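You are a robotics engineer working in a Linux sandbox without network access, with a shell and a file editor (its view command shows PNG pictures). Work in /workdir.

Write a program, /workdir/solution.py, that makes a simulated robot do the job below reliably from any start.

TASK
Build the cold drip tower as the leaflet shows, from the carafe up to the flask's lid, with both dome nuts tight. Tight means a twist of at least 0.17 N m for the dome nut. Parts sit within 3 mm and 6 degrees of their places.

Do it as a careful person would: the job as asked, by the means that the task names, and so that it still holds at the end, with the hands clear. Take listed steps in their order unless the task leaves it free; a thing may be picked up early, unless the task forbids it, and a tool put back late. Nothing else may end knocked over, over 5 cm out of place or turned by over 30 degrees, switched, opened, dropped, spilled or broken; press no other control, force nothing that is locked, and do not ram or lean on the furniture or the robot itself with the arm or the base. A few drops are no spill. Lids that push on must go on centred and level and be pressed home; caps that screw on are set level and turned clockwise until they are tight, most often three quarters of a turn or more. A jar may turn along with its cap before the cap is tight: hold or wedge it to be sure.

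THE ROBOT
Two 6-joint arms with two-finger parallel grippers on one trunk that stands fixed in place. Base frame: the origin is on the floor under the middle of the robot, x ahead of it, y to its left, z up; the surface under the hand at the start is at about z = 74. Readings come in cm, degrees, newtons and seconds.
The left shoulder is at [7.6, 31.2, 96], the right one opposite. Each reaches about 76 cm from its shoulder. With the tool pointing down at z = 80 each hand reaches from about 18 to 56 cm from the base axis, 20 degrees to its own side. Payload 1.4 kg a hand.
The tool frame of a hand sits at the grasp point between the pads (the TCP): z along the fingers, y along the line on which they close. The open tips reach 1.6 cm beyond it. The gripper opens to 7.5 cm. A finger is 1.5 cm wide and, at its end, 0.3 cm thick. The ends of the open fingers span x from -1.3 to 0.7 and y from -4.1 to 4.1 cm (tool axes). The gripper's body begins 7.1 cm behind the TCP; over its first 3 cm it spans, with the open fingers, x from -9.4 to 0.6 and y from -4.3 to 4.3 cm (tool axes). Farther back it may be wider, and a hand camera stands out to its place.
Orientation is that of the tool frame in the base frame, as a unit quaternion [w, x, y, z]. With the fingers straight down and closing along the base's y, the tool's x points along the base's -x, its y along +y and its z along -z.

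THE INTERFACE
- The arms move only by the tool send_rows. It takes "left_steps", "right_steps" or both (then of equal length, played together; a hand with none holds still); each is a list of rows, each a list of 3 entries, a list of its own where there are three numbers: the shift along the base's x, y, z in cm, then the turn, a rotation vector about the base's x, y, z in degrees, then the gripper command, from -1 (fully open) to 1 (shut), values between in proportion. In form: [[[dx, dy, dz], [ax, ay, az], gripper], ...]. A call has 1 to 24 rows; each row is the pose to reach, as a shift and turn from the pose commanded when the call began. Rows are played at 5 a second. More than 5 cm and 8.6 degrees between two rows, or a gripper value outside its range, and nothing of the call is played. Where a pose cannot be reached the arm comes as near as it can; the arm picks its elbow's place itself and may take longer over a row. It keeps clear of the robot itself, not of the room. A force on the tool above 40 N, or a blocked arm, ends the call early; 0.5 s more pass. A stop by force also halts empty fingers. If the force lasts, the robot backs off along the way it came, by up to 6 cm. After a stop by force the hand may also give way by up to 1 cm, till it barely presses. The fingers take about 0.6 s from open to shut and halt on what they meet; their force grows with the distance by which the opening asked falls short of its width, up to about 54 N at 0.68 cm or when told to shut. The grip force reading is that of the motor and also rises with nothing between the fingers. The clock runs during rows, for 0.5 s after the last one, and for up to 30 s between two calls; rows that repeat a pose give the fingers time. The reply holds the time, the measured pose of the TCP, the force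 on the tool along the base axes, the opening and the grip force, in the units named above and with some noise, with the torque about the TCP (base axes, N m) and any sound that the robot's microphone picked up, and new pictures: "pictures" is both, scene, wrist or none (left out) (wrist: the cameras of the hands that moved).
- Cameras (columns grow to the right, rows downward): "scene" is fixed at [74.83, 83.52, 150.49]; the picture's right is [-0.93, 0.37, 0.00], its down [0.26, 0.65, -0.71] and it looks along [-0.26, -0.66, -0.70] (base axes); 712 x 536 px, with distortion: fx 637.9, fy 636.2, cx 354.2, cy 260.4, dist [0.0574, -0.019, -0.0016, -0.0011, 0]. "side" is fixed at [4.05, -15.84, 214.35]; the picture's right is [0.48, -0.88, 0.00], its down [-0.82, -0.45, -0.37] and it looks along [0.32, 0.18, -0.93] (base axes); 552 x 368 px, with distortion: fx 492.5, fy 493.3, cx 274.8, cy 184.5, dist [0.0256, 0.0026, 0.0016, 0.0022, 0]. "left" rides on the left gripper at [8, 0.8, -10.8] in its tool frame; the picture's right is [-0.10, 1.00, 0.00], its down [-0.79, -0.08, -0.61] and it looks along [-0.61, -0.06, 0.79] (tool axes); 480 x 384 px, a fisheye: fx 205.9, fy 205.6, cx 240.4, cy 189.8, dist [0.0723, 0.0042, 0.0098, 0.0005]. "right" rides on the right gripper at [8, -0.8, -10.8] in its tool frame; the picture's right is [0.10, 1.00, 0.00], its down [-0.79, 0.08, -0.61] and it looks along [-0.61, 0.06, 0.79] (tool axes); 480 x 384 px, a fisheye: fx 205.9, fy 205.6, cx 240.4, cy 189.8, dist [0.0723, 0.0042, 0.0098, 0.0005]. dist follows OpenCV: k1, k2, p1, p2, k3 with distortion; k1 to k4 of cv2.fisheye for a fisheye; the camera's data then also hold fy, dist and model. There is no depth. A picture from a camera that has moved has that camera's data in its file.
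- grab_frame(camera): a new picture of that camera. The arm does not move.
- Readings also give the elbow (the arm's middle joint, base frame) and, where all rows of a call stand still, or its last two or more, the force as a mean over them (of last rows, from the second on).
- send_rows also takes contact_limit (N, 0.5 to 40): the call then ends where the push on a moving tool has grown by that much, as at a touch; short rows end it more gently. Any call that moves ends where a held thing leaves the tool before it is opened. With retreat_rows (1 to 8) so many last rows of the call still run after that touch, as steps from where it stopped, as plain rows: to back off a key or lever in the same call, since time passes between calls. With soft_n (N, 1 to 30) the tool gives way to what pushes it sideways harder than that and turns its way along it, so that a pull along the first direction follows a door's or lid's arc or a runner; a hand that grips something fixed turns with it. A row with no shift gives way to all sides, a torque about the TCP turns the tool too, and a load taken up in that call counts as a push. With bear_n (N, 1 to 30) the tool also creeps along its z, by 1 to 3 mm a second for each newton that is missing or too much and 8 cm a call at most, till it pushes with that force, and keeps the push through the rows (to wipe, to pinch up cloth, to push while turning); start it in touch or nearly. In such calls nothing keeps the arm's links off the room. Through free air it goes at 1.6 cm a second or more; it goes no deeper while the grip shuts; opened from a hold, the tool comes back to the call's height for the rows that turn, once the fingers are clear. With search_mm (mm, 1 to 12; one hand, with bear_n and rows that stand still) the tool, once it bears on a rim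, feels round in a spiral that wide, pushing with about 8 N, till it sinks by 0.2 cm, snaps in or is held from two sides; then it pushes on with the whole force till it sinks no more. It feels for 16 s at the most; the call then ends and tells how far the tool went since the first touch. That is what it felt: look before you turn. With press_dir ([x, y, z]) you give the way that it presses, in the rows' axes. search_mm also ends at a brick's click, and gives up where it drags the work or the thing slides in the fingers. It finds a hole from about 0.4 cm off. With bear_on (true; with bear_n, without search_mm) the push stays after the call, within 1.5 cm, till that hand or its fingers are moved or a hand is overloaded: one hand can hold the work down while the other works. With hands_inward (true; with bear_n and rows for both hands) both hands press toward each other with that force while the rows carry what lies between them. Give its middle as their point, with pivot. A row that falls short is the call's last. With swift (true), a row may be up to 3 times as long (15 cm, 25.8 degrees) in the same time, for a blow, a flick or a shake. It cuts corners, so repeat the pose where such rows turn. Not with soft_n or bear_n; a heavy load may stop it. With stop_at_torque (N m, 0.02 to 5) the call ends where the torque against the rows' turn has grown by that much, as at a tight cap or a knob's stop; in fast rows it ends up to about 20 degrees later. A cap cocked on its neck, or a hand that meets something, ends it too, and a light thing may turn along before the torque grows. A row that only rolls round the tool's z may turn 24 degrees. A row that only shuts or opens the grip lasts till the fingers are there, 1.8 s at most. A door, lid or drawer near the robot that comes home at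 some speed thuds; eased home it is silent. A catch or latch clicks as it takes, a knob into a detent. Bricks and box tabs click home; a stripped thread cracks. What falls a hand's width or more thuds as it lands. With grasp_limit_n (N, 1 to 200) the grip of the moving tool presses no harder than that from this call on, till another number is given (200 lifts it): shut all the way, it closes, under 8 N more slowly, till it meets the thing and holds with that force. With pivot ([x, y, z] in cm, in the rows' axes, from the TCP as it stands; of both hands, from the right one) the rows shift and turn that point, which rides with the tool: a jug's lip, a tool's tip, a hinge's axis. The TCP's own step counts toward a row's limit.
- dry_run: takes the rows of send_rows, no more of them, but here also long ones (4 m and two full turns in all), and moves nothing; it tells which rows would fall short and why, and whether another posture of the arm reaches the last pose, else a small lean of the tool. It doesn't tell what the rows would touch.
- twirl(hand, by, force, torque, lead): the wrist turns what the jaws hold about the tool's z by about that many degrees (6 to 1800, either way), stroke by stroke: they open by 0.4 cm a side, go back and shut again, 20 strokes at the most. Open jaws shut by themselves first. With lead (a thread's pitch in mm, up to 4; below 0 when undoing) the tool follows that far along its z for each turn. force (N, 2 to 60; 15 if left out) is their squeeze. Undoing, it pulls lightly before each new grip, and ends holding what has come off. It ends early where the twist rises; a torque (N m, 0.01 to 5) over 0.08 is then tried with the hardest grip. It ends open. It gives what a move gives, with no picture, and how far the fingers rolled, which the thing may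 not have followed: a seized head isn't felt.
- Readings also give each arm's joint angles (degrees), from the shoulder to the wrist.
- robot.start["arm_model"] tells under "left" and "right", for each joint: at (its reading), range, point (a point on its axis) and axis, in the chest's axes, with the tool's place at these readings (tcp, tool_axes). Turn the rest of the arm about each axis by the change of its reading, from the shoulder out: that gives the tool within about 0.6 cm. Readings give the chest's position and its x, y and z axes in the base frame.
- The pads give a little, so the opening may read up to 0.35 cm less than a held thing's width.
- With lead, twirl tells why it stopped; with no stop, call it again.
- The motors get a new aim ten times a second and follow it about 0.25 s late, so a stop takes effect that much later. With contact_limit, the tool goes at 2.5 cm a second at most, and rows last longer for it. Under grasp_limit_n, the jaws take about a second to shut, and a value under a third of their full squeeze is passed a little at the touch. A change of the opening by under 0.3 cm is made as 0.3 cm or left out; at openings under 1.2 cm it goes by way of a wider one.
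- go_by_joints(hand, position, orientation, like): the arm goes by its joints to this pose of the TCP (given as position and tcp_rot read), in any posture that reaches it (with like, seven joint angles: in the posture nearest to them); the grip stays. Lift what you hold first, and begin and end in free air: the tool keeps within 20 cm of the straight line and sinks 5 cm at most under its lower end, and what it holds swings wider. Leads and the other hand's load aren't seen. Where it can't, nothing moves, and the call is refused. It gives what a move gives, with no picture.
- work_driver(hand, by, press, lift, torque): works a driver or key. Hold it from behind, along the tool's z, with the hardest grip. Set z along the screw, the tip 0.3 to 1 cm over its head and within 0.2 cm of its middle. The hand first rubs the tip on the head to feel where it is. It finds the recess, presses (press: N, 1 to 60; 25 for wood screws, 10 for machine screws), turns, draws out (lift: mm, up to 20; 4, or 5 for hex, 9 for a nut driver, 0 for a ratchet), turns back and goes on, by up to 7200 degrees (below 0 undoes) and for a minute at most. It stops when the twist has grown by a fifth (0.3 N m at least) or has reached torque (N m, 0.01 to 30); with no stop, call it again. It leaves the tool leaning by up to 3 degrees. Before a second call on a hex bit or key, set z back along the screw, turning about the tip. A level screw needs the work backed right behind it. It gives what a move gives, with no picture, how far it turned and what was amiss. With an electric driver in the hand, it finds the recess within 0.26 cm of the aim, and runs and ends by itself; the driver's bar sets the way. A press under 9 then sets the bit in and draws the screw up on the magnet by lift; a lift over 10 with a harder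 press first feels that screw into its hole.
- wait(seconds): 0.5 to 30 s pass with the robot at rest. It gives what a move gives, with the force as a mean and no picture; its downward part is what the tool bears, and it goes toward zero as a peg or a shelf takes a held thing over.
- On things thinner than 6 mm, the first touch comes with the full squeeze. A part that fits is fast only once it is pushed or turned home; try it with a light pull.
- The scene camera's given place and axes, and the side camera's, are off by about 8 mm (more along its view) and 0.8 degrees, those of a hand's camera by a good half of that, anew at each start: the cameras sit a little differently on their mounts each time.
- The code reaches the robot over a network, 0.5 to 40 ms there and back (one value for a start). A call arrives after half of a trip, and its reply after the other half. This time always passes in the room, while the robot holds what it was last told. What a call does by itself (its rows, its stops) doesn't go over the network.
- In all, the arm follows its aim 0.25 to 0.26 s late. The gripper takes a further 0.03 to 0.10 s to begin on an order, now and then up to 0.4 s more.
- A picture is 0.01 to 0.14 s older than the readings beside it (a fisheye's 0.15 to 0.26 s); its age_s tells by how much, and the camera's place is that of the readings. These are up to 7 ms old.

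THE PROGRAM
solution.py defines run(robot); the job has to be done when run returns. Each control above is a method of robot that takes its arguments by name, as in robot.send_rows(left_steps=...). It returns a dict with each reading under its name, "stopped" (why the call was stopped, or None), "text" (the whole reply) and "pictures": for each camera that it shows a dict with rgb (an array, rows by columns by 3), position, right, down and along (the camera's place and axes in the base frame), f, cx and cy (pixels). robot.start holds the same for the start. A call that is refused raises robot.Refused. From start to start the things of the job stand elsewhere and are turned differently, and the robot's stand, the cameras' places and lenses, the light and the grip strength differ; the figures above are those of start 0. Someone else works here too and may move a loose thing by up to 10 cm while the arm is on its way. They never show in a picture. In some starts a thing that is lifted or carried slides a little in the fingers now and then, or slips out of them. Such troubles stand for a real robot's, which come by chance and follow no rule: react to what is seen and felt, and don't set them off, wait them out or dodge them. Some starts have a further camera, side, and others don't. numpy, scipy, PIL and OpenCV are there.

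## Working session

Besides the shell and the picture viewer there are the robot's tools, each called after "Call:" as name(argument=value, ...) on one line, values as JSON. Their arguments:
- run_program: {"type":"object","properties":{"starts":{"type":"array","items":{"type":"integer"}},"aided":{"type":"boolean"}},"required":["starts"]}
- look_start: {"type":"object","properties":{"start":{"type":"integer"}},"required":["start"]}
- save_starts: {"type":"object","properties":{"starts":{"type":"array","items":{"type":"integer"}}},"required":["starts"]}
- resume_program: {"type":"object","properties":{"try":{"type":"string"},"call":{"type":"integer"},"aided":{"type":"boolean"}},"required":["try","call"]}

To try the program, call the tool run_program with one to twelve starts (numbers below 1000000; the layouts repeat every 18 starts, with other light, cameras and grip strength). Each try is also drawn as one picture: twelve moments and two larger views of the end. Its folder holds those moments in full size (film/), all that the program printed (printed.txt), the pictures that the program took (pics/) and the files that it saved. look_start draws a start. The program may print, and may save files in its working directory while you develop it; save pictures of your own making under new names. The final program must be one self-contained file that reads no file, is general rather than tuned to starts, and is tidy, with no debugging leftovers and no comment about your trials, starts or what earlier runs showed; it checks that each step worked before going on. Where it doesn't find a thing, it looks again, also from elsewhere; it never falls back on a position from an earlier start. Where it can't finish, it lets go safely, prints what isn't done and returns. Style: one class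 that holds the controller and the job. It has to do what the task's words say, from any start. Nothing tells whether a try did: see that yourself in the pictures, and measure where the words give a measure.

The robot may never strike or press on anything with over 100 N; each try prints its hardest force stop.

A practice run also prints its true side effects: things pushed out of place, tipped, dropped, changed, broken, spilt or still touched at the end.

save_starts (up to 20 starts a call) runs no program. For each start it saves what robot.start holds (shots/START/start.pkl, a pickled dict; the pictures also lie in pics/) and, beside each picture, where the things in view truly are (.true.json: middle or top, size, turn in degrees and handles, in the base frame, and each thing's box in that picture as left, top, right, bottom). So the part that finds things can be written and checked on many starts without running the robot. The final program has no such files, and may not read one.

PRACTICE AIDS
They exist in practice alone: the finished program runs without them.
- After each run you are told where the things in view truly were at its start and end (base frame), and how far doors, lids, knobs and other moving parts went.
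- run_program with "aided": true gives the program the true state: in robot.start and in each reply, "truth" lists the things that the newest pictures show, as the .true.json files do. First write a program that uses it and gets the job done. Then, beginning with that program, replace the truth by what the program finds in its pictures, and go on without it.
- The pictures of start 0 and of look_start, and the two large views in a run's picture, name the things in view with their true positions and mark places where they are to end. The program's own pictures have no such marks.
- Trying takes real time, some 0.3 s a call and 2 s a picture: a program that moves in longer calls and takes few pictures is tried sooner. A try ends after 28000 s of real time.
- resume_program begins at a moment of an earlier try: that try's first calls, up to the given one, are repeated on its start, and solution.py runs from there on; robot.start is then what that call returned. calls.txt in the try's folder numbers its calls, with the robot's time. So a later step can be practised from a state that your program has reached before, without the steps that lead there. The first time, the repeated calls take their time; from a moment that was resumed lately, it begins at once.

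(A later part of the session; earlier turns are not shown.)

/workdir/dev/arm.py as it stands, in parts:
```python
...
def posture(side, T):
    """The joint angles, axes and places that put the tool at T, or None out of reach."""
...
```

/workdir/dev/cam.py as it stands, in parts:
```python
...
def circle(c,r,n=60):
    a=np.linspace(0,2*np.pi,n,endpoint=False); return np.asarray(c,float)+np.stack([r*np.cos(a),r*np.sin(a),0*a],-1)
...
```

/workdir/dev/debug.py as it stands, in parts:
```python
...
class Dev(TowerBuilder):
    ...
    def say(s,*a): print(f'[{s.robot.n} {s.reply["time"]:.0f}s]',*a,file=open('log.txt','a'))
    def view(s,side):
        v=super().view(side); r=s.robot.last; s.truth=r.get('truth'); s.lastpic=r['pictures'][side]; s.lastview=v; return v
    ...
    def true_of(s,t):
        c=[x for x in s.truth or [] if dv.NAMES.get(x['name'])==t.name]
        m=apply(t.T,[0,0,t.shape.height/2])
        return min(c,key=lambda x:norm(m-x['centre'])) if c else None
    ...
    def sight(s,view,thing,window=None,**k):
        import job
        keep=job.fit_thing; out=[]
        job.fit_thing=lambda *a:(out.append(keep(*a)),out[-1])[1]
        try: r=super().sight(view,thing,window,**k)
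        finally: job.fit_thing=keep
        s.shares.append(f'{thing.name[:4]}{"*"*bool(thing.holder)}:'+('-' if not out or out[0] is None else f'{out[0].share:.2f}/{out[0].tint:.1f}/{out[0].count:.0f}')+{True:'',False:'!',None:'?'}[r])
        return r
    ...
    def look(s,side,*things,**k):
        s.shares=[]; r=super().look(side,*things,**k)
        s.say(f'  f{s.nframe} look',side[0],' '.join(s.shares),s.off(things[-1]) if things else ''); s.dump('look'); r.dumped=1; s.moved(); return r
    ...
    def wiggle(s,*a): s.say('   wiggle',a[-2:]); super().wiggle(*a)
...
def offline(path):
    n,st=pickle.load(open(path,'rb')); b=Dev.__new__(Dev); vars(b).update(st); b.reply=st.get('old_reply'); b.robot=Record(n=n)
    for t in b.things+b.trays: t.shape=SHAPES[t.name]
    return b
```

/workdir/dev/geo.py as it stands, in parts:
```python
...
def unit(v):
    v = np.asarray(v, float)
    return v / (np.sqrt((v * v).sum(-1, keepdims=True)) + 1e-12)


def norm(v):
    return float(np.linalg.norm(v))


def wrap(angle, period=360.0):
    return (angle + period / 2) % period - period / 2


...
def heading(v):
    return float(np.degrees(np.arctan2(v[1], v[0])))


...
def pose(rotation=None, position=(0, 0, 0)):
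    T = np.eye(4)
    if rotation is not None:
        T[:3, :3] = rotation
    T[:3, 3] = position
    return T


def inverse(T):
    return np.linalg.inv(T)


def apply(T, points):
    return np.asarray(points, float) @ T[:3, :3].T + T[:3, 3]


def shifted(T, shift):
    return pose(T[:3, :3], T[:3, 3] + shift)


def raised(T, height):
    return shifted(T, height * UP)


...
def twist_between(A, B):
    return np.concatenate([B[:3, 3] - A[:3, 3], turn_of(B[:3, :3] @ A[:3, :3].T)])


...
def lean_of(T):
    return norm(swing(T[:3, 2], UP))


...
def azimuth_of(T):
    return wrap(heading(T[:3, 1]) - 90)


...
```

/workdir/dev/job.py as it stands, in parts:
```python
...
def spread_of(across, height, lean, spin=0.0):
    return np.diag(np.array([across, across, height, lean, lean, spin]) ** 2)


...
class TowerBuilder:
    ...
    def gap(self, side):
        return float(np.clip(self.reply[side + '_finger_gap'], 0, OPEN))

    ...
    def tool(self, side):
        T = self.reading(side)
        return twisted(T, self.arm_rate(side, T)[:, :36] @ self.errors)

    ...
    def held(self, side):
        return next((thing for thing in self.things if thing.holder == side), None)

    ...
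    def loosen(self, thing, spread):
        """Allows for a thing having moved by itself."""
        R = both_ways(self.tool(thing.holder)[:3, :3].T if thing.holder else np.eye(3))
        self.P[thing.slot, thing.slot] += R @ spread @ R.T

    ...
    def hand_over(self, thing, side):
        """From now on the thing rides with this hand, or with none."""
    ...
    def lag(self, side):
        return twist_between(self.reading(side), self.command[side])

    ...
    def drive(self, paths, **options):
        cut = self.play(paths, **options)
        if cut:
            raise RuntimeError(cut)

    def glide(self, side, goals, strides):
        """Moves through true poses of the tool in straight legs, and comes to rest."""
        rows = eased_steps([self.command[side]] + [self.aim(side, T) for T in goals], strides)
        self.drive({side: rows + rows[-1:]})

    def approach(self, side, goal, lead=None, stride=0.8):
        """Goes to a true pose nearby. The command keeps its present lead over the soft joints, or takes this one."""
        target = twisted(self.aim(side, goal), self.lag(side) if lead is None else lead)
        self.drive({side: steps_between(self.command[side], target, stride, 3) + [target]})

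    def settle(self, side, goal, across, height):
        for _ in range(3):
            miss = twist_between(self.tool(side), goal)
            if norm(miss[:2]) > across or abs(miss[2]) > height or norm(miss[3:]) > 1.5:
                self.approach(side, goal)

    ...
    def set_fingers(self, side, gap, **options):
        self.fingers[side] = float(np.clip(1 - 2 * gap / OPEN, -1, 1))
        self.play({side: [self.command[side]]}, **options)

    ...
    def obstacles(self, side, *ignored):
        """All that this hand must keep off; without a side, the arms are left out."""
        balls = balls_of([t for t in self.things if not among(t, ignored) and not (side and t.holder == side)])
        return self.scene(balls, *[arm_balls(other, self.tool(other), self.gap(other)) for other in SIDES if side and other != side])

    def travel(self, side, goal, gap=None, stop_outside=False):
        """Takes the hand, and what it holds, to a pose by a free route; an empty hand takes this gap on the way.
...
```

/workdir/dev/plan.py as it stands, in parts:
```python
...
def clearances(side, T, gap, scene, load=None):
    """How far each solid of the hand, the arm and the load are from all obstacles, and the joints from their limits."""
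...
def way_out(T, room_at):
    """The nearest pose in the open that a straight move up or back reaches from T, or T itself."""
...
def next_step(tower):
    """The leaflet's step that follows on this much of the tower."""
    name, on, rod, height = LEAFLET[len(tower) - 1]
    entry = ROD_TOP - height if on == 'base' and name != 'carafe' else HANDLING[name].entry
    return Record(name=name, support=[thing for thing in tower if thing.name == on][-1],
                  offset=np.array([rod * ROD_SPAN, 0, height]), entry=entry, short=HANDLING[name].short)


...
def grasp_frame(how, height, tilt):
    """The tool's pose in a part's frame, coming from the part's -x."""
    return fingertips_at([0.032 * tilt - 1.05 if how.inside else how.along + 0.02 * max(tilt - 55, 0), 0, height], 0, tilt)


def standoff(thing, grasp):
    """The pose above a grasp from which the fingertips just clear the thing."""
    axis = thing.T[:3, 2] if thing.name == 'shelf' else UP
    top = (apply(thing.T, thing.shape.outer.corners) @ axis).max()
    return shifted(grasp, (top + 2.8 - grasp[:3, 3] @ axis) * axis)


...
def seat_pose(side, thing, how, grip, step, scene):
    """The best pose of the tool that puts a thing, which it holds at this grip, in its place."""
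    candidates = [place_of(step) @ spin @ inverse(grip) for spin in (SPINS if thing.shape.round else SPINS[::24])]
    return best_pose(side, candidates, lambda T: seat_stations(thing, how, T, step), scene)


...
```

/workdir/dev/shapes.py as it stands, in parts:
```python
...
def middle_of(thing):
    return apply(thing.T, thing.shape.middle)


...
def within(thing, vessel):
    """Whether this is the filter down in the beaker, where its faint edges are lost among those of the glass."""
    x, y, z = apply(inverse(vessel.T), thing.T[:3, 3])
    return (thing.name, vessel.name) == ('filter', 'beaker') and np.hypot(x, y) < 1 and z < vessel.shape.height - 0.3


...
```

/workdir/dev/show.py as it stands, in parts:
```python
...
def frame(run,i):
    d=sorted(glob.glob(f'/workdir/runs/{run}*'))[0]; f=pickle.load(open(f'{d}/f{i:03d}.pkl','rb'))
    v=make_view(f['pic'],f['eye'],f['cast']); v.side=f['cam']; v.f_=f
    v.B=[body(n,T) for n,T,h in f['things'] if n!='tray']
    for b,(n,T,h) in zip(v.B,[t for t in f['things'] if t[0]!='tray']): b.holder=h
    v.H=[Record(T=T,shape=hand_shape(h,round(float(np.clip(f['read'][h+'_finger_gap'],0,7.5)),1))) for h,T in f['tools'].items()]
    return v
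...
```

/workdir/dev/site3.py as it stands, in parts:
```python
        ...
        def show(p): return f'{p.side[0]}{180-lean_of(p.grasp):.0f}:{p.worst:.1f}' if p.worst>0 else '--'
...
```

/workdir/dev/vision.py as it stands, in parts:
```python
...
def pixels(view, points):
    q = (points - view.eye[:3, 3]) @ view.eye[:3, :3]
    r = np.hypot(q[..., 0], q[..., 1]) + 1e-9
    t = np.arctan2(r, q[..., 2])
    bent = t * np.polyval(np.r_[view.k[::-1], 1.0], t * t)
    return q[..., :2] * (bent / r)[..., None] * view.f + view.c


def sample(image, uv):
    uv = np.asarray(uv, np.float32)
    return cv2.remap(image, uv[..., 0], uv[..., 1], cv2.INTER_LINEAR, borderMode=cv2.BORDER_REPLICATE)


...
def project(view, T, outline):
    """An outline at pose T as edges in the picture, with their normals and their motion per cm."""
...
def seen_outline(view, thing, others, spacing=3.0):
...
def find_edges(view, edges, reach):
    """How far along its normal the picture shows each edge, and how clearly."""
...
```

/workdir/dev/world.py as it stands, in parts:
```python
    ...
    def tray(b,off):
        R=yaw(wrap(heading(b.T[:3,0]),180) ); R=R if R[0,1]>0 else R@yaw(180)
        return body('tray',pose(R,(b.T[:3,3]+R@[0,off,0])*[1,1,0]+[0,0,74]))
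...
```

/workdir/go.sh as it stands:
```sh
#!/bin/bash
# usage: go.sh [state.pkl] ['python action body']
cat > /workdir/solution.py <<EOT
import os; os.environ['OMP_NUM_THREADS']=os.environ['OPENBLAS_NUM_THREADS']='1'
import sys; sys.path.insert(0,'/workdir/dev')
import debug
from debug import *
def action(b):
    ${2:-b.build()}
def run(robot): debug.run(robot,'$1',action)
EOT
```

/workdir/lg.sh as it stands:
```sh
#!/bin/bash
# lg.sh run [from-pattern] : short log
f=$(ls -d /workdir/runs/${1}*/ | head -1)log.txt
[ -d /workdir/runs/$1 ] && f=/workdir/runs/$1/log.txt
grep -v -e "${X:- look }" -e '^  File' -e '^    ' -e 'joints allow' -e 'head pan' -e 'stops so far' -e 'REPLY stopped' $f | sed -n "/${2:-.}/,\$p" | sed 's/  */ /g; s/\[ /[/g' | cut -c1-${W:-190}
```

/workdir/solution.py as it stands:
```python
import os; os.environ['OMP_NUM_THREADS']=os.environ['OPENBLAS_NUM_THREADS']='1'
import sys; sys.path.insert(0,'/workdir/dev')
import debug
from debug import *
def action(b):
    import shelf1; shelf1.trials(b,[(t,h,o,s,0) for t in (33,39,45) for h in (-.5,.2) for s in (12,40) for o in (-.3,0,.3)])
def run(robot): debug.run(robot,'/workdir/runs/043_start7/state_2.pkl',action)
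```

View /workdir/v/s.png

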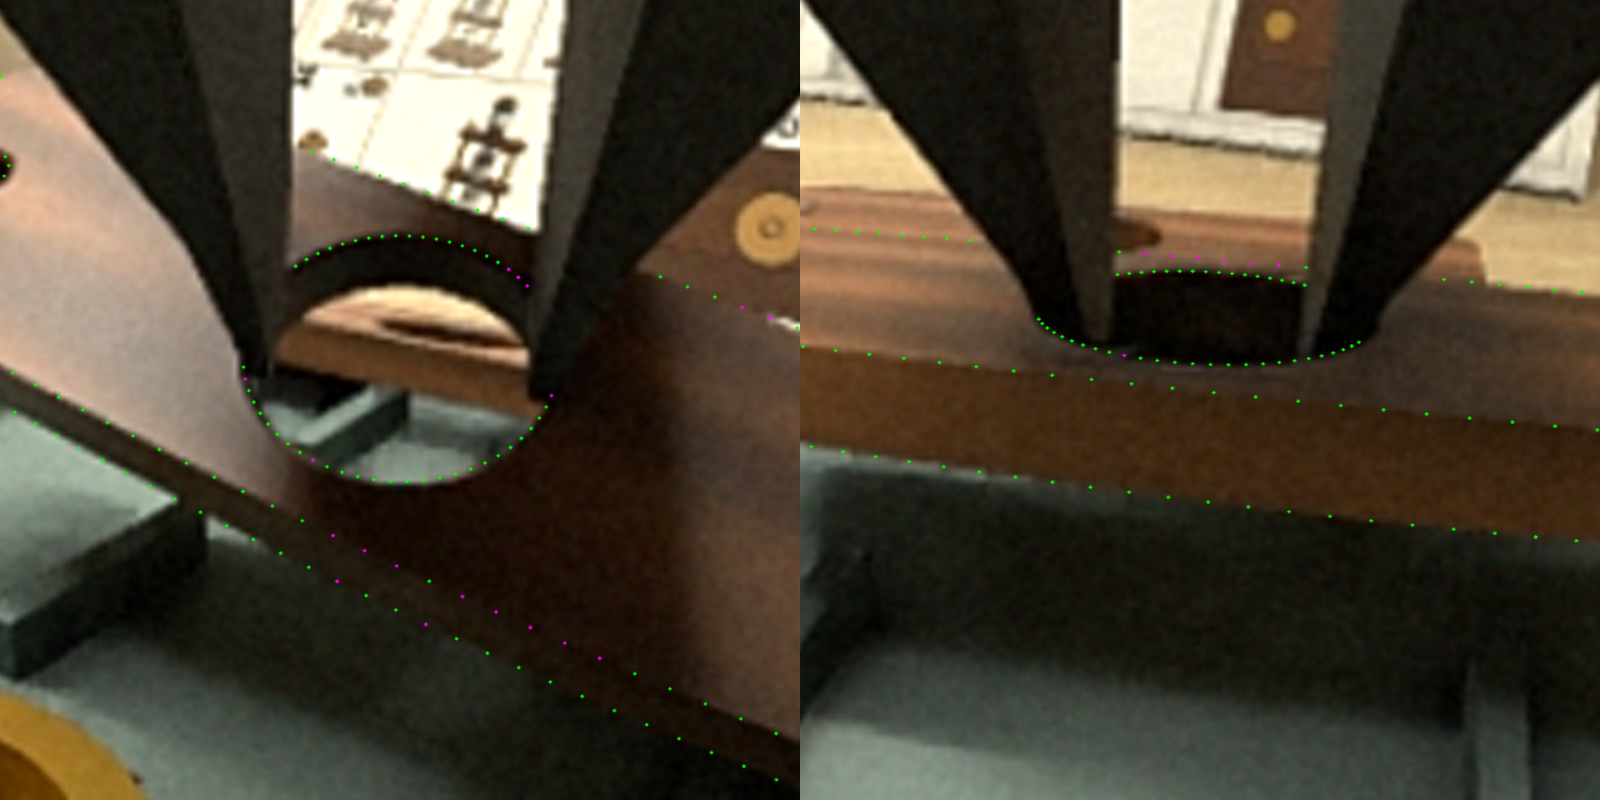

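```bash
cd /workdir/dev; cat > shelf1.py <<'E'
from debug import *
def trials(b,todo,side='right'):
    sh=min([t for t in b.things if t.name=='shelf'],key=lambda t:t.T[0,3]); home=sh.T.copy(); how=HANDLING['shelf']
    az=wrap(heading(home[:3,0])-90,180); first=True; bias=None
    def from_truth():
        b.view(side); x=b.true_of(sh)
        sh.T=pose(yaw(x['yaw']),np.array(x['centre'])-[0,0,.6]+bias)
    for tilt,h,off,mode,rel in todo:
        def goal():
            spin=pose(yaw(90*np.sign(wrap(az-heading(sh.T[:3,0])))+rel))
            return sh.T@spin@shifted(grasp_frame(how,h,tilt),[off,0,0])
        if first:
            b.travel(side,standoff(sh,goal()),how.opened); first=False; b.look(side,sh); bias=sh.T[:3,3]+[0,0,.6]-b.true_of(sh)['centre']
        else:
            from_truth(); b.glide(side,[raised(goal(),2.4)],2.0)
        b.loosen(sh,spread_of(.4,.2,3,3)); b.sight(b.view(side),sh,spread_of(.5,.3,6,4))
        b.approach(side,raised(goal(),1.2),stride=1.2); b.look(side,sh)
        if mode=='seat':
            b.set_fingers(side,2.4); b.settle(side,raised(goal(),.6),.12,.2); lead=b.lag(side); b.wiggle(side,goal(),lead,2,.25)
        else: b.settle(side,goal(),.12,.12)
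        G0=inverse(sh.T)@b.tool(side)
        if mode=='soft':
            for g in np.arange(2.3,3.6,.31):
                b.set_fingers(side,g)
                if b.gap(side)<g-.15: break
        else: b.set_fingers(side,how.width+1.0)
        b.drive({side:[b.command[side]]*2}); g0=b.gap(side)
        if mode=='seat': b.approach(side,b.tool(side),lead)
        T0=b.tool(side); b.hand_over(sh,side)
        b.glide(side,[raised(T0,2.5)],1.5)
        C=b.command[side]; b.drive({side:[raised(C,2.5),C,shifted(C,[1.5,0,1]),C,shifted(C,[0,1.5,1]),C,C,C]})
        b.loosen(sh,spread_of(.5,.5,8,4)); v=b.view(side); ok=b.sight(v,sh,spread_of(.5,.5,12,4)); x=b.true_of(sh)
        b.say('TRIAL tilt',tilt,'h',h,'off',off,mode,'rel',rel,'| tip',apply(G0,FINGERTIP),'gap',g0,b.gap(side),ok,'true tilt',x['tilt'],'z',x['centre'][2],'moved',twist_between(inverse(G0),sh.grip)[[0,2,4]])
        now=np.array(x['centre'])+bias
        b.glide(side,[shifted(T0,(home[:3,3]-now)*[1,1,0]*(now[2]>77)+[0,0,.1])],1.5)
        b.hand_over(sh,None); b.set_fingers(side,1.25); b.drive({side:[b.command[side]]*2})
        if b.gap(side)>1.5: b.say('NOT CLOSED',b.gap(side)); b.set_fingers(side,1.6)
        sh.T=home.copy()
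        b.glide(side,[raised(b.tool(side),2.8)],1.5)
E
cd ..; ./go.sh /workdir/runs/043_start7/state_2.pkl 'import shelf1; shelf1.trials(b,[(t,-.5,o,m,r) for t,m in ((27,"hard"),(33,"seat"),(33,"soft"),(39,"seat"),(21,"hard")) for r in (0,12) for o in (-.4,0,.4)]+[(27,.2,o,"hard",r) for r in (0,12) for o in (-.4,0,.4)])'
```

```text
(no output)
```

Call:
resume_program(try="043_start7", call=131, aided=true)

```text
start 7: the program ran to its end; ended at 902 s after 625 calls; force stops 0; side effects: none; picture: runs/045_start7/film.png
truly, at the start (base frame, cm): drip tower base middle [62.3, 8.3, 87.8], turned 147.0 degrees; small carafe middle [63.8, 44.7, 78.7], turned -90.0 degrees; drip collar middle [54.3, 44.7, 75.5], turned -90.0 degrees; tower shelf middle [69.4, -19.0, 75.9], turned -92.0 degrees; tower shelf middle [56.1, -23.0, 76.2], turned -92.0 degrees; spacer tube middle [49.3, -12.7, 79.6], turned -92.0 degrees; spacer tube middle [48.5, -32.7, 79.6], turned -92.0 degrees; grounds beaker middle [63.8, 36.2, 78.0], turned -90.0 degrees; stem filter middle [52.7, 38.4, 76.7], turned -84.0 degrees; spreader dish middle [54.3, 27.7, 75.2], turned -90.0 degrees; drip valve middle [47.4, -22.6, 76.4], turned -92.0 degrees; flask seal middle [44.8, 40.7, 75.5], turned -90.0 degrees; water flask middle [63.8, 27.7, 79.1], turned -90.0 degrees; flask lid middle [44.8, 31.7, 75.9], turned -90.0 degrees; dome nut middle [43.5, -15.0, 75.6], turned 88.0 degrees; dome nut middle [42.9, -30.0, 75.6], turned 88.0 degrees
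truly, at the end (base frame, cm): drip tower base middle [46.3, 5.8, 87.8], turned 91.0 degrees; small carafe middle [46.4, 5.8, 79.9], turned -84.0 degrees; drip collar middle [46.4, 5.7, 84.4], turned -65.0 degrees; tower shelf middle [69.5, -19.1, 75.9], turned -92.0 degrees; tower shelf middle [57.0, -22.9, 76.2], turned -86.0 degrees; spacer tube middle [49.4, -12.7, 79.6], turned -92.0 degrees; spacer tube middle [48.5, -32.7, 79.6], turned -92.0 degrees; grounds beaker middle [63.8, 36.2, 78.0], turned -90.0 degrees; stem filter middle [52.7, 38.4, 76.7], turned -84.0 degrees; spreader dish middle [54.3, 27.7, 75.2], turned -90.0 degrees; drip valve middle [47.4, -22.6, 76.4], turned -92.0 degrees; flask seal middle [44.8, 40.7, 75.5], turned -90.0 degrees; water flask middle [63.8, 27.7, 79.1], turned -90.0 degrees; flask lid middle [44.8, 31.7, 75.9], turned -90.0 degrees; dome nut middle [43.6, -15.0, 75.6], turned 88.0 degrees; dome nut middle [42.9, -30.0, 75.6], turned 88.0 degrees
parts 2 wall 1105 cpu 13
```

```bash
cd /workdir; grep -E "TRIAL|NOT CLOSED|Error" runs/045_start7/log.txt | sed 's/  */ /g; s/\[ /[/g; s/^.*TRIAL//' | cut -c1-170
```

```text
 tilt 27 h -0.5 off -0.4 hard rel 0 | tip [-0.08 0.6 -0.59] gap 1.97 1.98 True true tilt 1 z 78.1 moved [0.09 0.03 0.09]
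 tilt 27 h -0.5 off 0 hard rel 0 | tip [0.01 -0.2 -0.73] gap 2.26 2.26 True true tilt 1 z 77.9 moved [0.04 -0.02 -0. ]
 tilt 27 h -0.5 off 0.4 hard rel 0 | tip [-0.04 0.2 -0.48] gap 2.58 2.58 True true tilt 1 z 78.2 moved [-0.17 0.06 -0.15]
 tilt 27 h -0.5 off -0.4 hard rel 12 | tip [0.1 -0.68 -0.52] gap 2.5 2.5 True true tilt 1 z 78.1 moved [0.39 0.02 0.46]
 tilt 27 h -0.5 off 0 hard rel 12 | tip [0.04 -0.31 -0.72] gap 2.38 2.4 True true tilt 1 z 78.1 moved [0.15 0.04 0.28]
 tilt 27 h -0.5 off 0.4 hard rel 12 | tip [0. 0.23 -0.54] gap 2.66 2.66 True true tilt 1 z 78.2 moved [-0.16 0.13 0.23]
 tilt 33 h -0.5 off -0.4 seat rel 0 | tip [-0.03 -0.04 -0.57] gap 2.38 3.39 False true tilt 35 z 77.8 moved [0.39 0.01 0.48]
 tilt 33 h -0.5 off 0 seat rel 0 | tip [-0.05 0.17 -0.78] gap 2.38 2.45 True true tilt 2 z 77.9 moved [0.12 0.04 0.19]
 tilt 33 h -0.5 off 0.4 seat rel 0 | tip [0.04 0.29 -0.86] gap 2.37 2.37 True true tilt 1 z 78.1 moved [0.01 0.08 -0.01]
 tilt 33 h -0.5 off -0.4 seat rel 12 | tip [0.04 -0.09 -0.51] gap 2.42 2.43 True true tilt 1 z 78.4 moved [0.08 0.01 -0.07]
 tilt 33 h -0.5 off 0 seat rel 12 | tip [0.01 -0.03 -0.86] gap 2.42 2.42 True true tilt 1 z 78.3 moved [0.3 -0.05 0.42]
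 tilt 33 h -0.5 off 0.4 seat rel 12 | tip [-0.03 0.37 -0.85] gap 2.4 2.4 True true tilt 1 z 78.2 moved [-0.05 0.14 0.1 ]
 tilt 33 h -0.5 off -0.4 soft rel 0 | tip [-0.05 -0.44 -0.62] gap 2.59 2.85 True true tilt 1 z 78.1 moved [0.68 0.1 0.65]
 tilt 33 h -0.5 off 0 soft rel 0 | tip [0.09 -0.05 -0.8 ] gap 2.54 2.54 True true tilt 1 z 78.2 moved [0.36 0.03 0.82]
 tilt 33 h -0.5 off 0.4 soft rel 0 | tip [0.09 0.32 -0.79] gap 2.35 2.35 True true tilt 1 z 78.4 moved [-0.04 0.02 -0.07]
 tilt 33 h -0.5 off -0.4 soft rel 12 | tip [0.16 -0.46 -0.46] gap 2.48 2.48 True true tilt 1 z 78.1 moved [0.37 -0.01 0.74]
 tilt 33 h -0.5 off 0 soft rel 12 | tip [0.03 0.05 -0.43] gap 2.67 2.67 True true tilt 1 z 78.3 moved [0.13 -0.06 0.59]
 tilt 33 h -0.5 off 0.4 soft rel 12 | tip [0.02 0.28 -0.93] gap 2.26 2.26 True true tilt 1 z 78.3 moved [0.01 0. 0.15]
 tilt 39 h -0.5 off -0.4 seat rel 0 | tip [-0.02 0.06 -0.44] gap 2.93 3.17 True true tilt 1 z 78.1 moved [0.58 0.59 1.27]
 tilt 39 h -0.5 off 0 seat rel 0 | tip [0.03 0.35 -0.64] gap 2.85 3.38 False true tilt 38 z 77.9 moved [0.73 0.33 0.59]
 tilt 39 h -0.5 off 0.4 seat rel 0 | tip [0.01 0.57 -0.72] gap 2.51 2.53 True true tilt 1 z 78.2 moved [-0.01 0.19 -0.39]
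 tilt 39 h -0.5 off -0.4 seat rel 12 | tip [-0.03 0.18 -0.38] gap 2.43 2.43 True true tilt 1 z 78.4 moved [0.04 -0.02 0.55]
 tilt 39 h -0.5 off 0 seat rel 12 | tip [-0.12 0.26 -0.64] gap 2.38 2.4 True true tilt 1 z 78.2 moved [0.11 0.05 0.33]
 tilt 39 h -0.5 off 0.4 seat rel 12 | tip [-0.17 0.8 -0.71] gap 2.82 3.34 False true tilt 31 z 77.9 moved [0.64 0.36 0.36]
 tilt 21 h -0.5 off -0.4 hard rel 0 | tip [-0.07 -0.86 -0.64] gap 1.95 1.97 True true tilt 1 z 78.0 moved [0.17 -0.04 0.37]
 tilt 21 h -0.5 off 0 hard rel 0 | tip [0.04 -0.41 -0.48] gap 2.64 2.64 True true tilt 1 z 77.9 moved [0.13 -0.07 0.26]
 tilt 21 h -0.5 off 0.4 hard rel 0 | tip [-0.03 -0.01 -0.57] gap 2.32 2.34 True true tilt 1 z 78.1 moved [0.01 0.07 0.01]
 tilt 21 h -0.5 off -0.4 hard rel 12 | tip [0.09 -0.73 -0.57] gap 2.45 2.46 True true tilt 1 z 78.1 moved [0.27 0.01 0.26]
 tilt 21 h -0.5 off 0 hard rel 12 | tip [0.08 -0.33 -0.39] gap 2.67 2.67 True true tilt 1 z 78.2 moved [0.07 -0.09 0.28]
 tilt 21 h -0.5 off 0.4 hard rel 12 | tip [-0.08 0.09 -0.53] gap 2.59 2.61 True true tilt 1 z 78.0 moved [-0.32 0.09 0.07]
 tilt 27 h 0.2 off -0.4 hard rel 0 | tip [0.02 -0.68 0.07] gap 2.61 2.62 True true tilt 1 z 78.1 moved [0.13 -0. 0.35]
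 tilt 27 h 0.2 off 0 hard rel 0 | tip [0.08 -0.19 0.13] gap 3.17 3.38 True true tilt 23 z 77.7 moved [-0.35 0.62 -23.74]
 tilt 27 h 0.2 off 0.4 hard rel 0 | tip [0.06 0.26 0.14] gap 3.04 3.04 True true tilt 1 z 78.1 moved [-0.41 0.2 0.15]
 tilt 27 h 0.2 off -0.4 hard rel 12 | tip [0.18 -0.55 0.19] gap 2.82 2.83 True true tilt 1 z 77.9 moved [0.1 0.01 0.07]
 tilt 27 h 0.2 off 0 hard rel 12 | tip [-0. -0.21 0.16] gap 3.14 3.34 True true tilt 19 z 77.7 moved [-0.34 0.54 -20.34]
 tilt 27 h 0.2 off 0.4 hard rel 12 | tip [-0.06 0.18 0.06] gap 3.14 3.34 True true tilt 18 z 77.5 moved [-0.61 0.77 -19.44]
```

```bash
cd /workdir/dev; cat > t10.py <<'E'
from debug import *
import glob, show
ims=[]
for d in sorted(glob.glob('/workdir/runs/043_*')):
    b=offline(d+'/state_survey.pkl'); tray=b.trays[1]
    F=pose(yaw(wrap(heading(tray.T[:3,1]),90)),tray.T[:3,3])
    print(d[-7:],'%.0f'%heading(F[:3,0]),[(t.name[:3],apply(inverse(F),t.T[:3,3]).round(1).tolist(),round(wrap(heading(t.T[:3,1])-heading(F[:3,0]),180))) for t in b.things if t.name in('shelf','valve')])
    if d[-2:] in('t3','t5','15','10'):
        k=[i for i in range(2,8) if show.frame(d.split('/')[-1],i).side=='right'][0]
        v=show.frame(d.split('/')[-1],k); g=(np.arange(440)-220)/11
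        P=np.stack([-g[:,None]+0*g[None]+3,-g[None]+0*g[:,None],0*g[None]*g[:,None]+1.5],-1)
        im=np.clip(sample(v.rgb,pixels(v,apply(F,P)))*170/np.percentile(v.rgb,80),0,255).astype(np.uint8)
        for x in range(-15,25,5):
            for y in (-8,-4,0,4,8): cv2.circle(im,(int(220-11*y),int(220-11*(x-3))),2,(255,0,0) if x==0 else (0,255,0),-1)
        ims.append(im)
cv2.imwrite('/workdir/v/s.png',np.hstack(ims)[...,::-1])
E
python3 t10.py
```

```text
_start1 -1 [('she', [1.5, 0.0, 1.4], 0), ('she', [12.3, 3.5, 1.4], 10), ('val', [-7.3, 0.0, 0.4], -77)]
start10 -1 [('she', [1.7, 0.1, 1.5], 0), ('she', [15.5, -4.7, 1.1], -25), ('val', [-7.1, 0.0, 0.4], -76)]
start11 -6 [('she', [-1.5, 15.4, 0.9], -88), ('she', [1.4, -0.2, 1.5], 0), ('val', [-7.3, -0.2, 0.4], -85)]
start12 -0 [('she', [1.9, 0.1, 1.5], 1), ('she', [13.2, -5.1, 1.5], 14), ('val', [-6.9, 0.0, 0.4], -70)]
start14 0 [('she', [1.9, 0.1, 1.4], 0), ('she', [2.7, 14.9, 0.9], -89), ('val', [-6.9, 0.0, 0.4], -61)]
start15 -1 [('she', [13.0, -3.5, 1.2], -25), ('she', [1.7, 0.0, 1.5], 0), ('val', [-7.1, 0.1, 0.4], -52)]
_start3 0 [('she', [13.9, -7.4, 1.3], 3), ('she', [1.4, -0.0, 1.6], 0), ('val', [-7.3, -0.0, 0.4], 89)]
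_start5 2 [('she', [1.9, 0.1, 1.5], 1), ('she', [13.1, 3.4, 1.5], 16), ('val', [-6.9, 0.1, 0.4], -63)]
_start6 -8 [('she', [13.6, -0.6, 1.3], 1), ('she', [1.5, -0.2, 1.5], 0), ('val', [-7.2, -0.2, 0.4], -53)]
_start7 -3 [('she', [1.5, 0.2, 1.6], 0), ('she', [14.7, 4.7, 1.1], 1), ('val', [-7.2, 0.2, 0.4], -76)]
_start8 -7 [('she', [1.6, 0.0, 1.6], 0), ('she', [15.3, -3.0, 1.1], -9), ('val', [-7.2, 0.0, 0.4], -57)]
_start9 -6 [('she', [12.7, 3.6, 1.5], 17), ('she', [1.5, -0.0, 1.6], 0), ('val', [-7.2, -0.0, 0.4], -60)]
```

View /workdir/v/s.png

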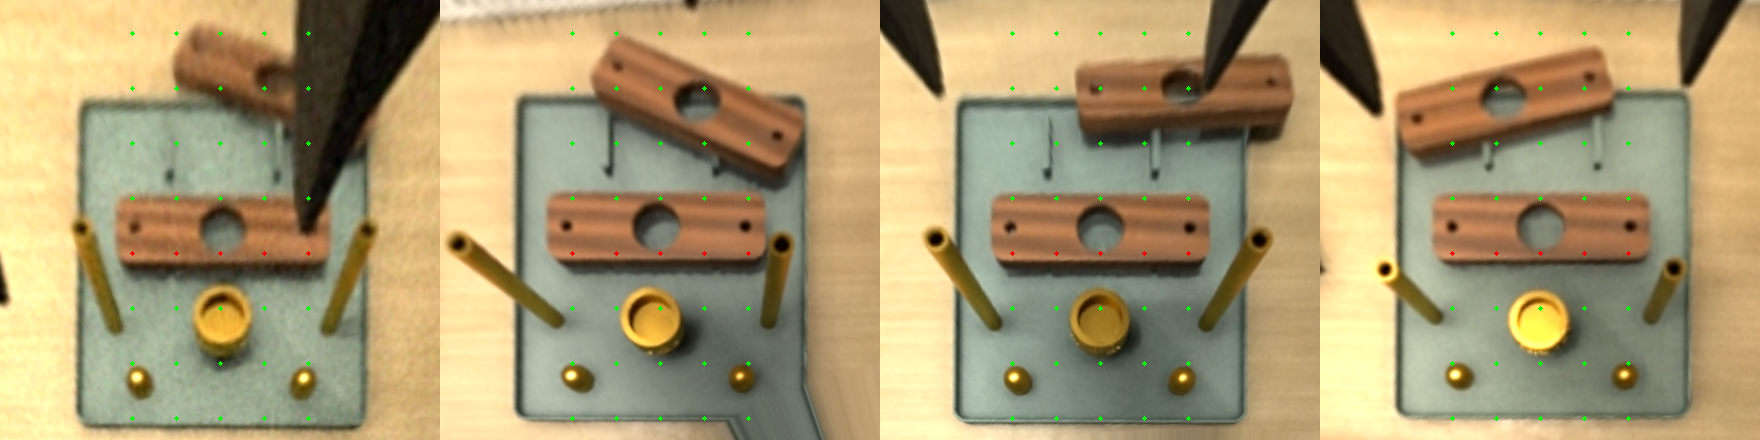

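```bash
cd /workdir; X=xxxx W=200 ./lg.sh 043_start11 "pick collar" | head -24; X=xxxx W=200 ./lg.sh 043_start14 "pick carafe" | head -16; cd dev; python3 show.py 043_start11 collar 4.5 $(grep -A14 "pick collar" ../runs/043_start11/log.txt | grep -o " f[0-9]* look" | head -6 | tr -dc '0-9\n')
```

```text
[63 92s] pick collar left az 11 tilt 36 worst 1.9 [48.3 40.86 74.43]
[66 100s] f23 look l lid:0.94/0.7/58 seal:0.80/0.8/141 filt:0.74/0.9/121 flas:0.90/0.6/55 coll:0.83/0.9/170 err[0.85 -0.02 0.02] lean 0.1/0
[69 102s] f24 look l seal:0.72/0.8/190 filt:0.78/0.8/127 flas:0.80/0.7/78 beak:-? coll:0.86/0.7/184 err[0.86 -0.03 0.02] lean 0.1/0
[74 109s] f25 look l lid:0.95/0.8/58 seal:0.83/0.9/138 filt:0.83/0.9/116 flas:0.83/0.8/81 coll*:0.84/0.4/144 err[0.79 -0.11 -0.11] lean 0.5/0
[74 109s] gap 4.89 grip moved [-0.32 -0.03 -0.03 0.47 -1.04 0.24]
[74 109s] seat collar
[77 116s] f26 look l base:0.97/0.7/225 shel:0.98/0.9/100 flas:0.91/0.8/66 shel:0.95/0.9/97 cara:0.94/0.7/86 coll*:0.38/0.3/149! err[0.21 0.02 0.58] lean 0.5/2
[78 116s] f27 look r shel:-? base:0.84/0.9/186 flas:0.68/0.8/52 cara:0.83/0.7/45 coll*:0.41/0.1/42! err[0.21 0.03 0.58] lean 0.5/2
[78 116s] miss [6.51 -0.83 -9.02 -0.51 0.03 0. ] true [-6.33 0.67 8.41] 2 F [1.0, -1.6, 1.7] lag [-0.02 -0.28 0.06] gap 4.86
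[78 116s] TROUBLE RuntimeError('the collar is not to be seen where it should be') inspect:557 < seat:567 < add_part:701 < persist:788
[78 116s] == saved t1
[79 116s] f28 look l base:0.96/0.7/228 cara:0.94/0.7/86 shel:0.96/0.9/99 flas:0.92/0.8/64 coll*:0.47/0.3/150? err[0.23 0.01 0.59] lean 0.5/2
[79 116s] seat collar
[81 119s] f29 look l base:0.95/0.8/180 shel:1.00/0.9/114 flas:0.85/0.8/61 shel:0.93/0.9/95 cara:-? coll*:0.48/0.3/168? err[0.32 0.06 0.64] lean 0.5/2
[82 119s] f30 look r shel:-? base:0.88/0.9/188 flas:0.63/0.8/52 cara:0.80/0.7/46 coll*:0.57/0.5/67 err[1.94 0.34 -0.46] lean 13.4/2
[82 119s] miss [7.43 -0.76 -1.71 13.03 -2.94 0. ] true [-8.94 0.58 2.11] 2 F [1.4, -2.5, -0.3] lag [0.06 -0.01 0.13] gap 4.86
[84 122s] f31 look l base:0.94/0.8/301 shel:0.98/0.8/107 flas:0.91/0.8/67 spac:0.96/0.9/47 cara:0.86/0.8/118 coll*:0.39/0.4/146! err[1.87 0.4 -0.31] lean 1.2/15
[85 122s] f32 look r shel:-? base:0.83/0.8/175 flas:0.66/0.8/54 cara:0.78/0.7/44 coll*:0.22/0.4/42! err[1.88 0.39 -0.31] lean 1.2/15
[85 122s] miss [0.03 -0.98 -2.82 -1.23 -0.03 0. ] true [-1.54 0.48 3.11] 15 F [-1.0, 4.2, 1.6] lag [0.15 -0.75 -0.28] gap 4.86
[85 122s] TROUBLE RuntimeError('the collar is not to be seen where it should be') inspect:557 < line_up:582 < seat:569 < add_part:701 < persist:788
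[85 122s] == saved t2
[86 122s] f33 look l base:0.94/0.8/302 cara:0.88/0.8/118 shel:0.98/0.8/107 flas:0.91/0.8/67 coll*:0.52/0.3/164? err[1.89 0.4 -0.32] lean 1.2/15
[86 122s] seat collar
[89 129s] f34 look l base:0.94/0.8/263 flas:0.92/0.8/79 shel:0.71/0.6/63 beak:0.91/0.8/23 cara:0.80/0.8/69 coll*:0.55/0.5/163? err[1.93 -0.68 -0.37] lean 0.5/14
[8 11s] pick carafe left az -12 tilt 40 worst 1.0 [43.29 52.17 74.39]
[11 20s] f4 look l beak:0.95/0.8/141 coll:1.00/1.0/74 flas:0.86/0.8/103 filt:0.99/1.0/42 cara:0.92/0.8/153 err[0.26 0.06 -0.03] lean 0.1/0
[13 22s] f5 look l coll:0.98/1.0/144 beak:0.84/0.7/73 filt:0.85/0.9/91 flas:0.90/0.7/70 cara:0.93/0.8/134 err[0.25 0.07 -0.04] lean 0.1/0
[18 28s] f6 look l coll:0.99/1.0/127 beak:0.89/0.8/137 filt:0.92/0.9/99 flas:0.85/0.7/96 cara*:0.83/0.6/74 err[0.44 0.09 0.01] lean 1.2/1
[18 28s] gap 5.67 grip moved [-0.26 -0.06 -0.09 0.17 -0.64 -0.03]
[18 28s] seat carafe
[19 33s] TROUBLE RuntimeError('the left hand finds no free way') travel:362 < seat:565 < add_part:701 < persist:788
[19 33s] == saved t1
[19 33s] seat carafe
[19 33s] TROUBLE RuntimeError('the left hand finds no free way') travel:362 < seat:565 < add_part:701 < persist:788
[19 33s] == saved t2
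[19 33s] seat carafe
[19 33s] TROUBLE RuntimeError('the left hand finds no free way') travel:362 < seat:565 < add_part:701 < persist:788
[19 33s] == saved t3
[19 33s] seat carafe
[19 33s] TROUBLE RuntimeError('the left hand finds no free way') travel:362 < seat:565 < add_part:701 < persist:788
```

View /workdir/v/s.png

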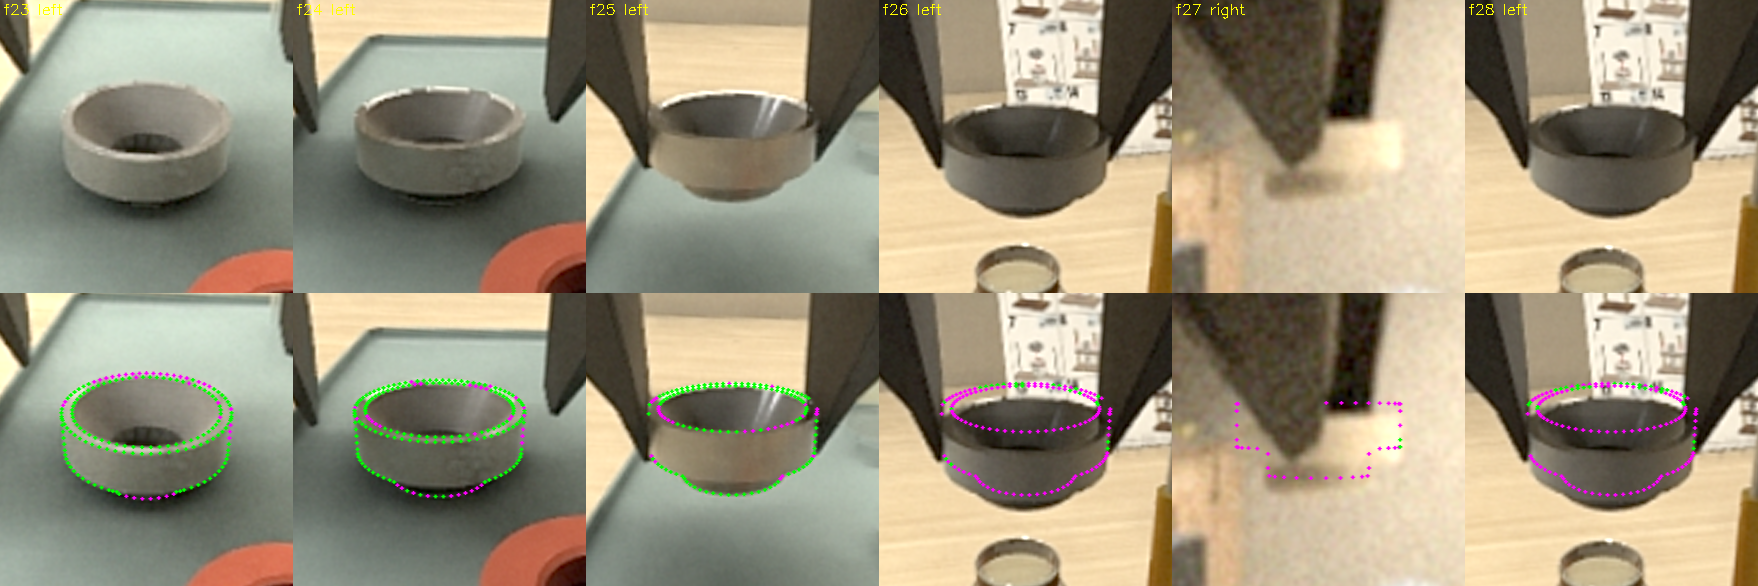

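```bash
cd /workdir/dev; cat > tones.py <<'E'
from show import *
import collections,sys
S=collections.defaultdict(list)
for d in sorted(glob.glob('/workdir/runs/043*')):
    ps=sorted(glob.glob(d+'/f???.pkl'))
    for p in ps[4::2]:
        v=frame(d.split('/')[-1],int(p[-7:-4]))
        tr=v.f_['truth']
        for b in v.B:
            if b.name in('base',) and int(p[-7:-4])%8: continue
            if norm(middle_of(b)-v.eye[:3,3])>28 or unit(middle_of(b)-v.eye[:3,3])@v.eye[:3,2]<.6: continue
            if any(within(b,o) for o in v.B): continue
            ol=seen_outline(v,b,[o for o in v.B if o is not b]+v.H)
            if ol[4].sum()<40: continue
            e=project(v,b.T,ol); o,c=find_edges(v,e,2); k=(ol[4]>.5)
            if k.sum()<20 or np.mean((abs(o[k])<.8)&(c[k]>.12))<.55: continue
            t=sample(v.tone,(e.uv-2*e.normal)[None])[0]
            for col,val in COLOURS.items():
                m=k&(np.abs(ol[3]-val).sum(1)<1e-6)
                if m.sum()>15: S[b.name,col].append(np.r_[np.median(t[m],0),np.percentile(t[m,0],[15,85])])
for key,x in sorted(S.items()):
    x=np.array(x); q=lambda j:np.percentile(x[:,j],[3,20,50,80,97]).round(2)
    print(key,len(x),'L',q(0),'rg',q(1),'bg',q(2),'model',COLOURS[key[1]])
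E
time python3 tones.py
```

```text
('base', 'brass') 80 L [3.42 3.63 3.83 3.93 4.02] rg [0.21 0.23 0.28 0.36 0.44] bg [-0.89 -0.85 -0.8  -0.7  -0.56] model (0.1, -0.5, 0.16, 0.2, 3.4, 5.2)
('base', 'steel') 77 L [3.87 3.97 4.16 4.3  4.39] rg [-0.12 -0.07 -0.05 -0.03 -0.01] bg [0.03 0.08 0.11 0.15 0.24] model (-0.06, 0.1, 0.08, 0.11, 3.7, 5.5)
('base', 'walnut') 77 L [3.86 4.06 4.14 4.3  4.4 ] rg [0.13 0.16 0.18 0.2  0.21] bg [-0.13 -0.09 -0.06 -0.01  0.03] model (0.15, -0.04, 0.07, 0.09, 3.2, 4.6)
('beaker', 'maroon') 176 L [2.97 3.49 3.77 4.03 4.28] rg [-0.03  0.22  0.52  0.65  0.73] bg [-0.05 -0.01  0.04  0.08  0.13] model (0.33, 0.06, 0.2, 0.11, 3.3, 4.5)
('carafe', 'brown') 156 L [2.78 3.01 3.3  3.7  3.98] rg [-0.08 -0.02  0.08  0.19  0.28] bg [-0.23 -0.16 -0.02  0.14  0.19] model (0.11, -0.08, 0.12, 0.12, 3.1, 4.3)
('collar', 'white') 172 L [3.59 3.89 4.1  4.53 5.11] rg [-0.12 -0.08 -0.04 -0.01  0.04] bg [-0.05  0.05  0.09  0.16  0.21] model (-0.135, 0.215, 0.045, 0.06, 4.0, 5.6)
('dish', 'white') 181 L [3.72 4.09 4.53 4.75 4.97] rg [-0.14 -0.12 -0.1  -0.04 -0.01] bg [0.04 0.12 0.21 0.23 0.25] model (-0.135, 0.215, 0.045, 0.06, 4.0, 5.6)
('filter', 'white') 45 L [4.33 4.51 4.59 4.91 5.06] rg [-0.13 -0.13 -0.12 -0.1  -0.08] bg [0.16 0.18 0.19 0.2  0.2 ] model (-0.135, 0.215, 0.045, 0.06, 4.0, 5.6)
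('flask', 'blue') 53 L [2.76 3.53 3.85 3.98 4.11] rg [-0.52 -0.44 -0.25 -0.2  -0.12] bg [0.29 0.37 0.53 0.69 0.76] model (-0.27, 0.43, 0.13, 0.2, 3.3, 4.5)
('lid', 'beech') 26 L [4.01 4.11 4.62 4.78 4.89] rg [0.05 0.06 0.08 0.09 0.11] bg [-0.19 -0.15 -0.12 -0.1  -0.07] model (0.05, -0.07, 0.05, 0.07, 4.1, 5.2)
('nut', 'brass') 147 L [3.09 3.72 3.86 3.99 4.13] rg [0.05 0.11 0.16 0.18 0.2 ] bg [-0.81 -0.7  -0.64 -0.53 -0.39] model (0.1, -0.5, 0.16, 0.2, 3.4, 5.2)
('seal', 'red') 35 L [3.47 3.61 3.84 4.39 4.62] rg [0.51 0.57 0.66 0.72 0.75] bg [-0.16 -0.11 -0.05  0.03  0.06] model (0.55, 0.04, 0.17, 0.1, 3.2, 4.8)
('shelf', 'walnut') 410 L [3.69 3.88 4.02 4.2  4.38] rg [0.12 0.16 0.19 0.2  0.21] bg [-0.14 -0.11 -0.07 -0.04  0.01] model (0.15, -0.04, 0.07, 0.09, 3.2, 4.6)
('spacer', 'brass') 279 L [3.42 3.69 3.83 3.94 4.09] rg [0.13 0.16 0.18 0.21 0.26] bg [-0.79 -0.72 -0.67 -0.59 -0.49] model (0.1, -0.5, 0.16, 0.2, 3.4, 5.2)
('valve', 'brass') 104 L [3.4  3.62 3.9  4.07 4.39] rg [0.04 0.08 0.12 0.25 0.39] bg [-0.76 -0.66 -0.52 -0.33 -0.25] model (0.1, -0.5, 0.16, 0.2, 3.4, 5.2)
real	0m15.618s
user	0m14.919s
sys	0m0.611s
```

```bash
cd /workdir/dev; cat > t11.py <<'E'
from debug import *
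for run,st in [('043_start14','t1'),('043_start5','t2'),('043_start9','t1')]:
    b=offline(f'/workdir/runs/{run}/state_{st}.pkl')
    th=b.held('right') or b.held('left'); side=th.holder; step=next_step(b.tower)
    sc,T=seat_pose(side,th,th.how,th.grip,step,b.obstacles(None,th)); goal=raised(T,step.entry+2)
    scene=b.obstacles(side)
    def room_at(T):
        r,m=clearances(side,T,b.gap(side),scene,th); return r.min(),m
    def show(n,T):
        r,m=clearances(side,T,b.gap(side),scene,th); p=posture(side,T)
        print(' ',n,T[:3,3],'az %.0f tilt %.0f'%(azimuth_of(T),180-lean_of(T)),'gap %.1f #%d margin %.1f'%(r.min(),r.argmin(),m),p and p.angles.round(0))
    print(run,side,th.name,sc,'base',b.tower[0].T[:2,3],heading(b.tower[0].T[:3,0]),'other',b.tool(OTHER[side])[:3,3],azimuth_of(b.tool(OTHER[side])))
    start=b.tool(side); show('start',start); show('first',way_out(start,room_at)); show('goal',goal); show('last',way_out(goal,room_at))
E
python3 t11.py
```

```text
043_start14 left carafe 1.0060431498896811 base [35.33 12.3 ] -28.703782050851384 other [48.47 -5.17 88.88] 89.96606187497821
  start [42.34 51.88 82.89] az -12 tilt 39 gap 1.7 #12 margin 58.9 [ 39.  26. 112.  15. -30.  43.]
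  first [40.78 52.22 84.48] az -12 tilt 39 gap 2.8 #0 margin 58.0 [ 41.  23. 113.  19. -31.  45.]
  goal [34.98 11.89 82.79] az 54 tilt 39 gap 1.4 #5 margin 18.9 [ -44.   27.  109.   50.   39. -100.]
  last [34.98 11.89 82.79] az 54 tilt 39 gap 1.4 #5 margin 18.9 [ -44.   27.  109.   50.   39. -100.]
043_start5 left shelf 2.3031877169681287 base [38.74 12.95] 32.63909048727538 other [ 31.77  -4.8  118.5 ] 27.32626594488582
  start [ 36.7  -18.23  80.48] az -12 tilt 26 gap 3.1 #12 margin 14.3 [-60.  76.  24.  63.  20. -45.]
  first [ 36.7  -18.23  80.48] az -12 tilt 26 gap 3.1 #12 margin 14.3 [-60.  76.  24.  63.  20. -45.]
  goal [ 38.68  13.11 104.86] az -72 tilt 27 gap 1.8 #12 margin 15.5 [-23.  13.  75.  74. -20.  46.]
  last [ 38.36  14.12 105.92] az -72 tilt 27 gap 2.8 #12 margin 12.6 [-22.  12.  73.  77. -20.  47.]
043_start9 left shelf 2.52463513544211 base [39.38 12.55] 65.33997985426277 other [ 31.51  -5.12 118.09] 26.994461517544664
  start [ 40.34 -19.55  80.03] az -29 tilt 32 gap 3.0 #12 margin 17.2 [-58.  72.  34.  45.  15. -25.]
  first [ 40.34 -19.55  80.03] az -29 tilt 32 gap 3.0 #12 margin 17.2 [-58.  72.  34.  45.  15. -25.]
  goal [ 39.25  12.68 104.76] az -47 tilt 33 gap 1.8 #12 margin 33.4 [-24.   4.  88.  57. -12.  19.]
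  last [ 38.53  13.45 105.82] az -47 tilt 33 gap 2.9 #12 margin 30.8 [-23.   3.  87.  60. -13.  20.]
```

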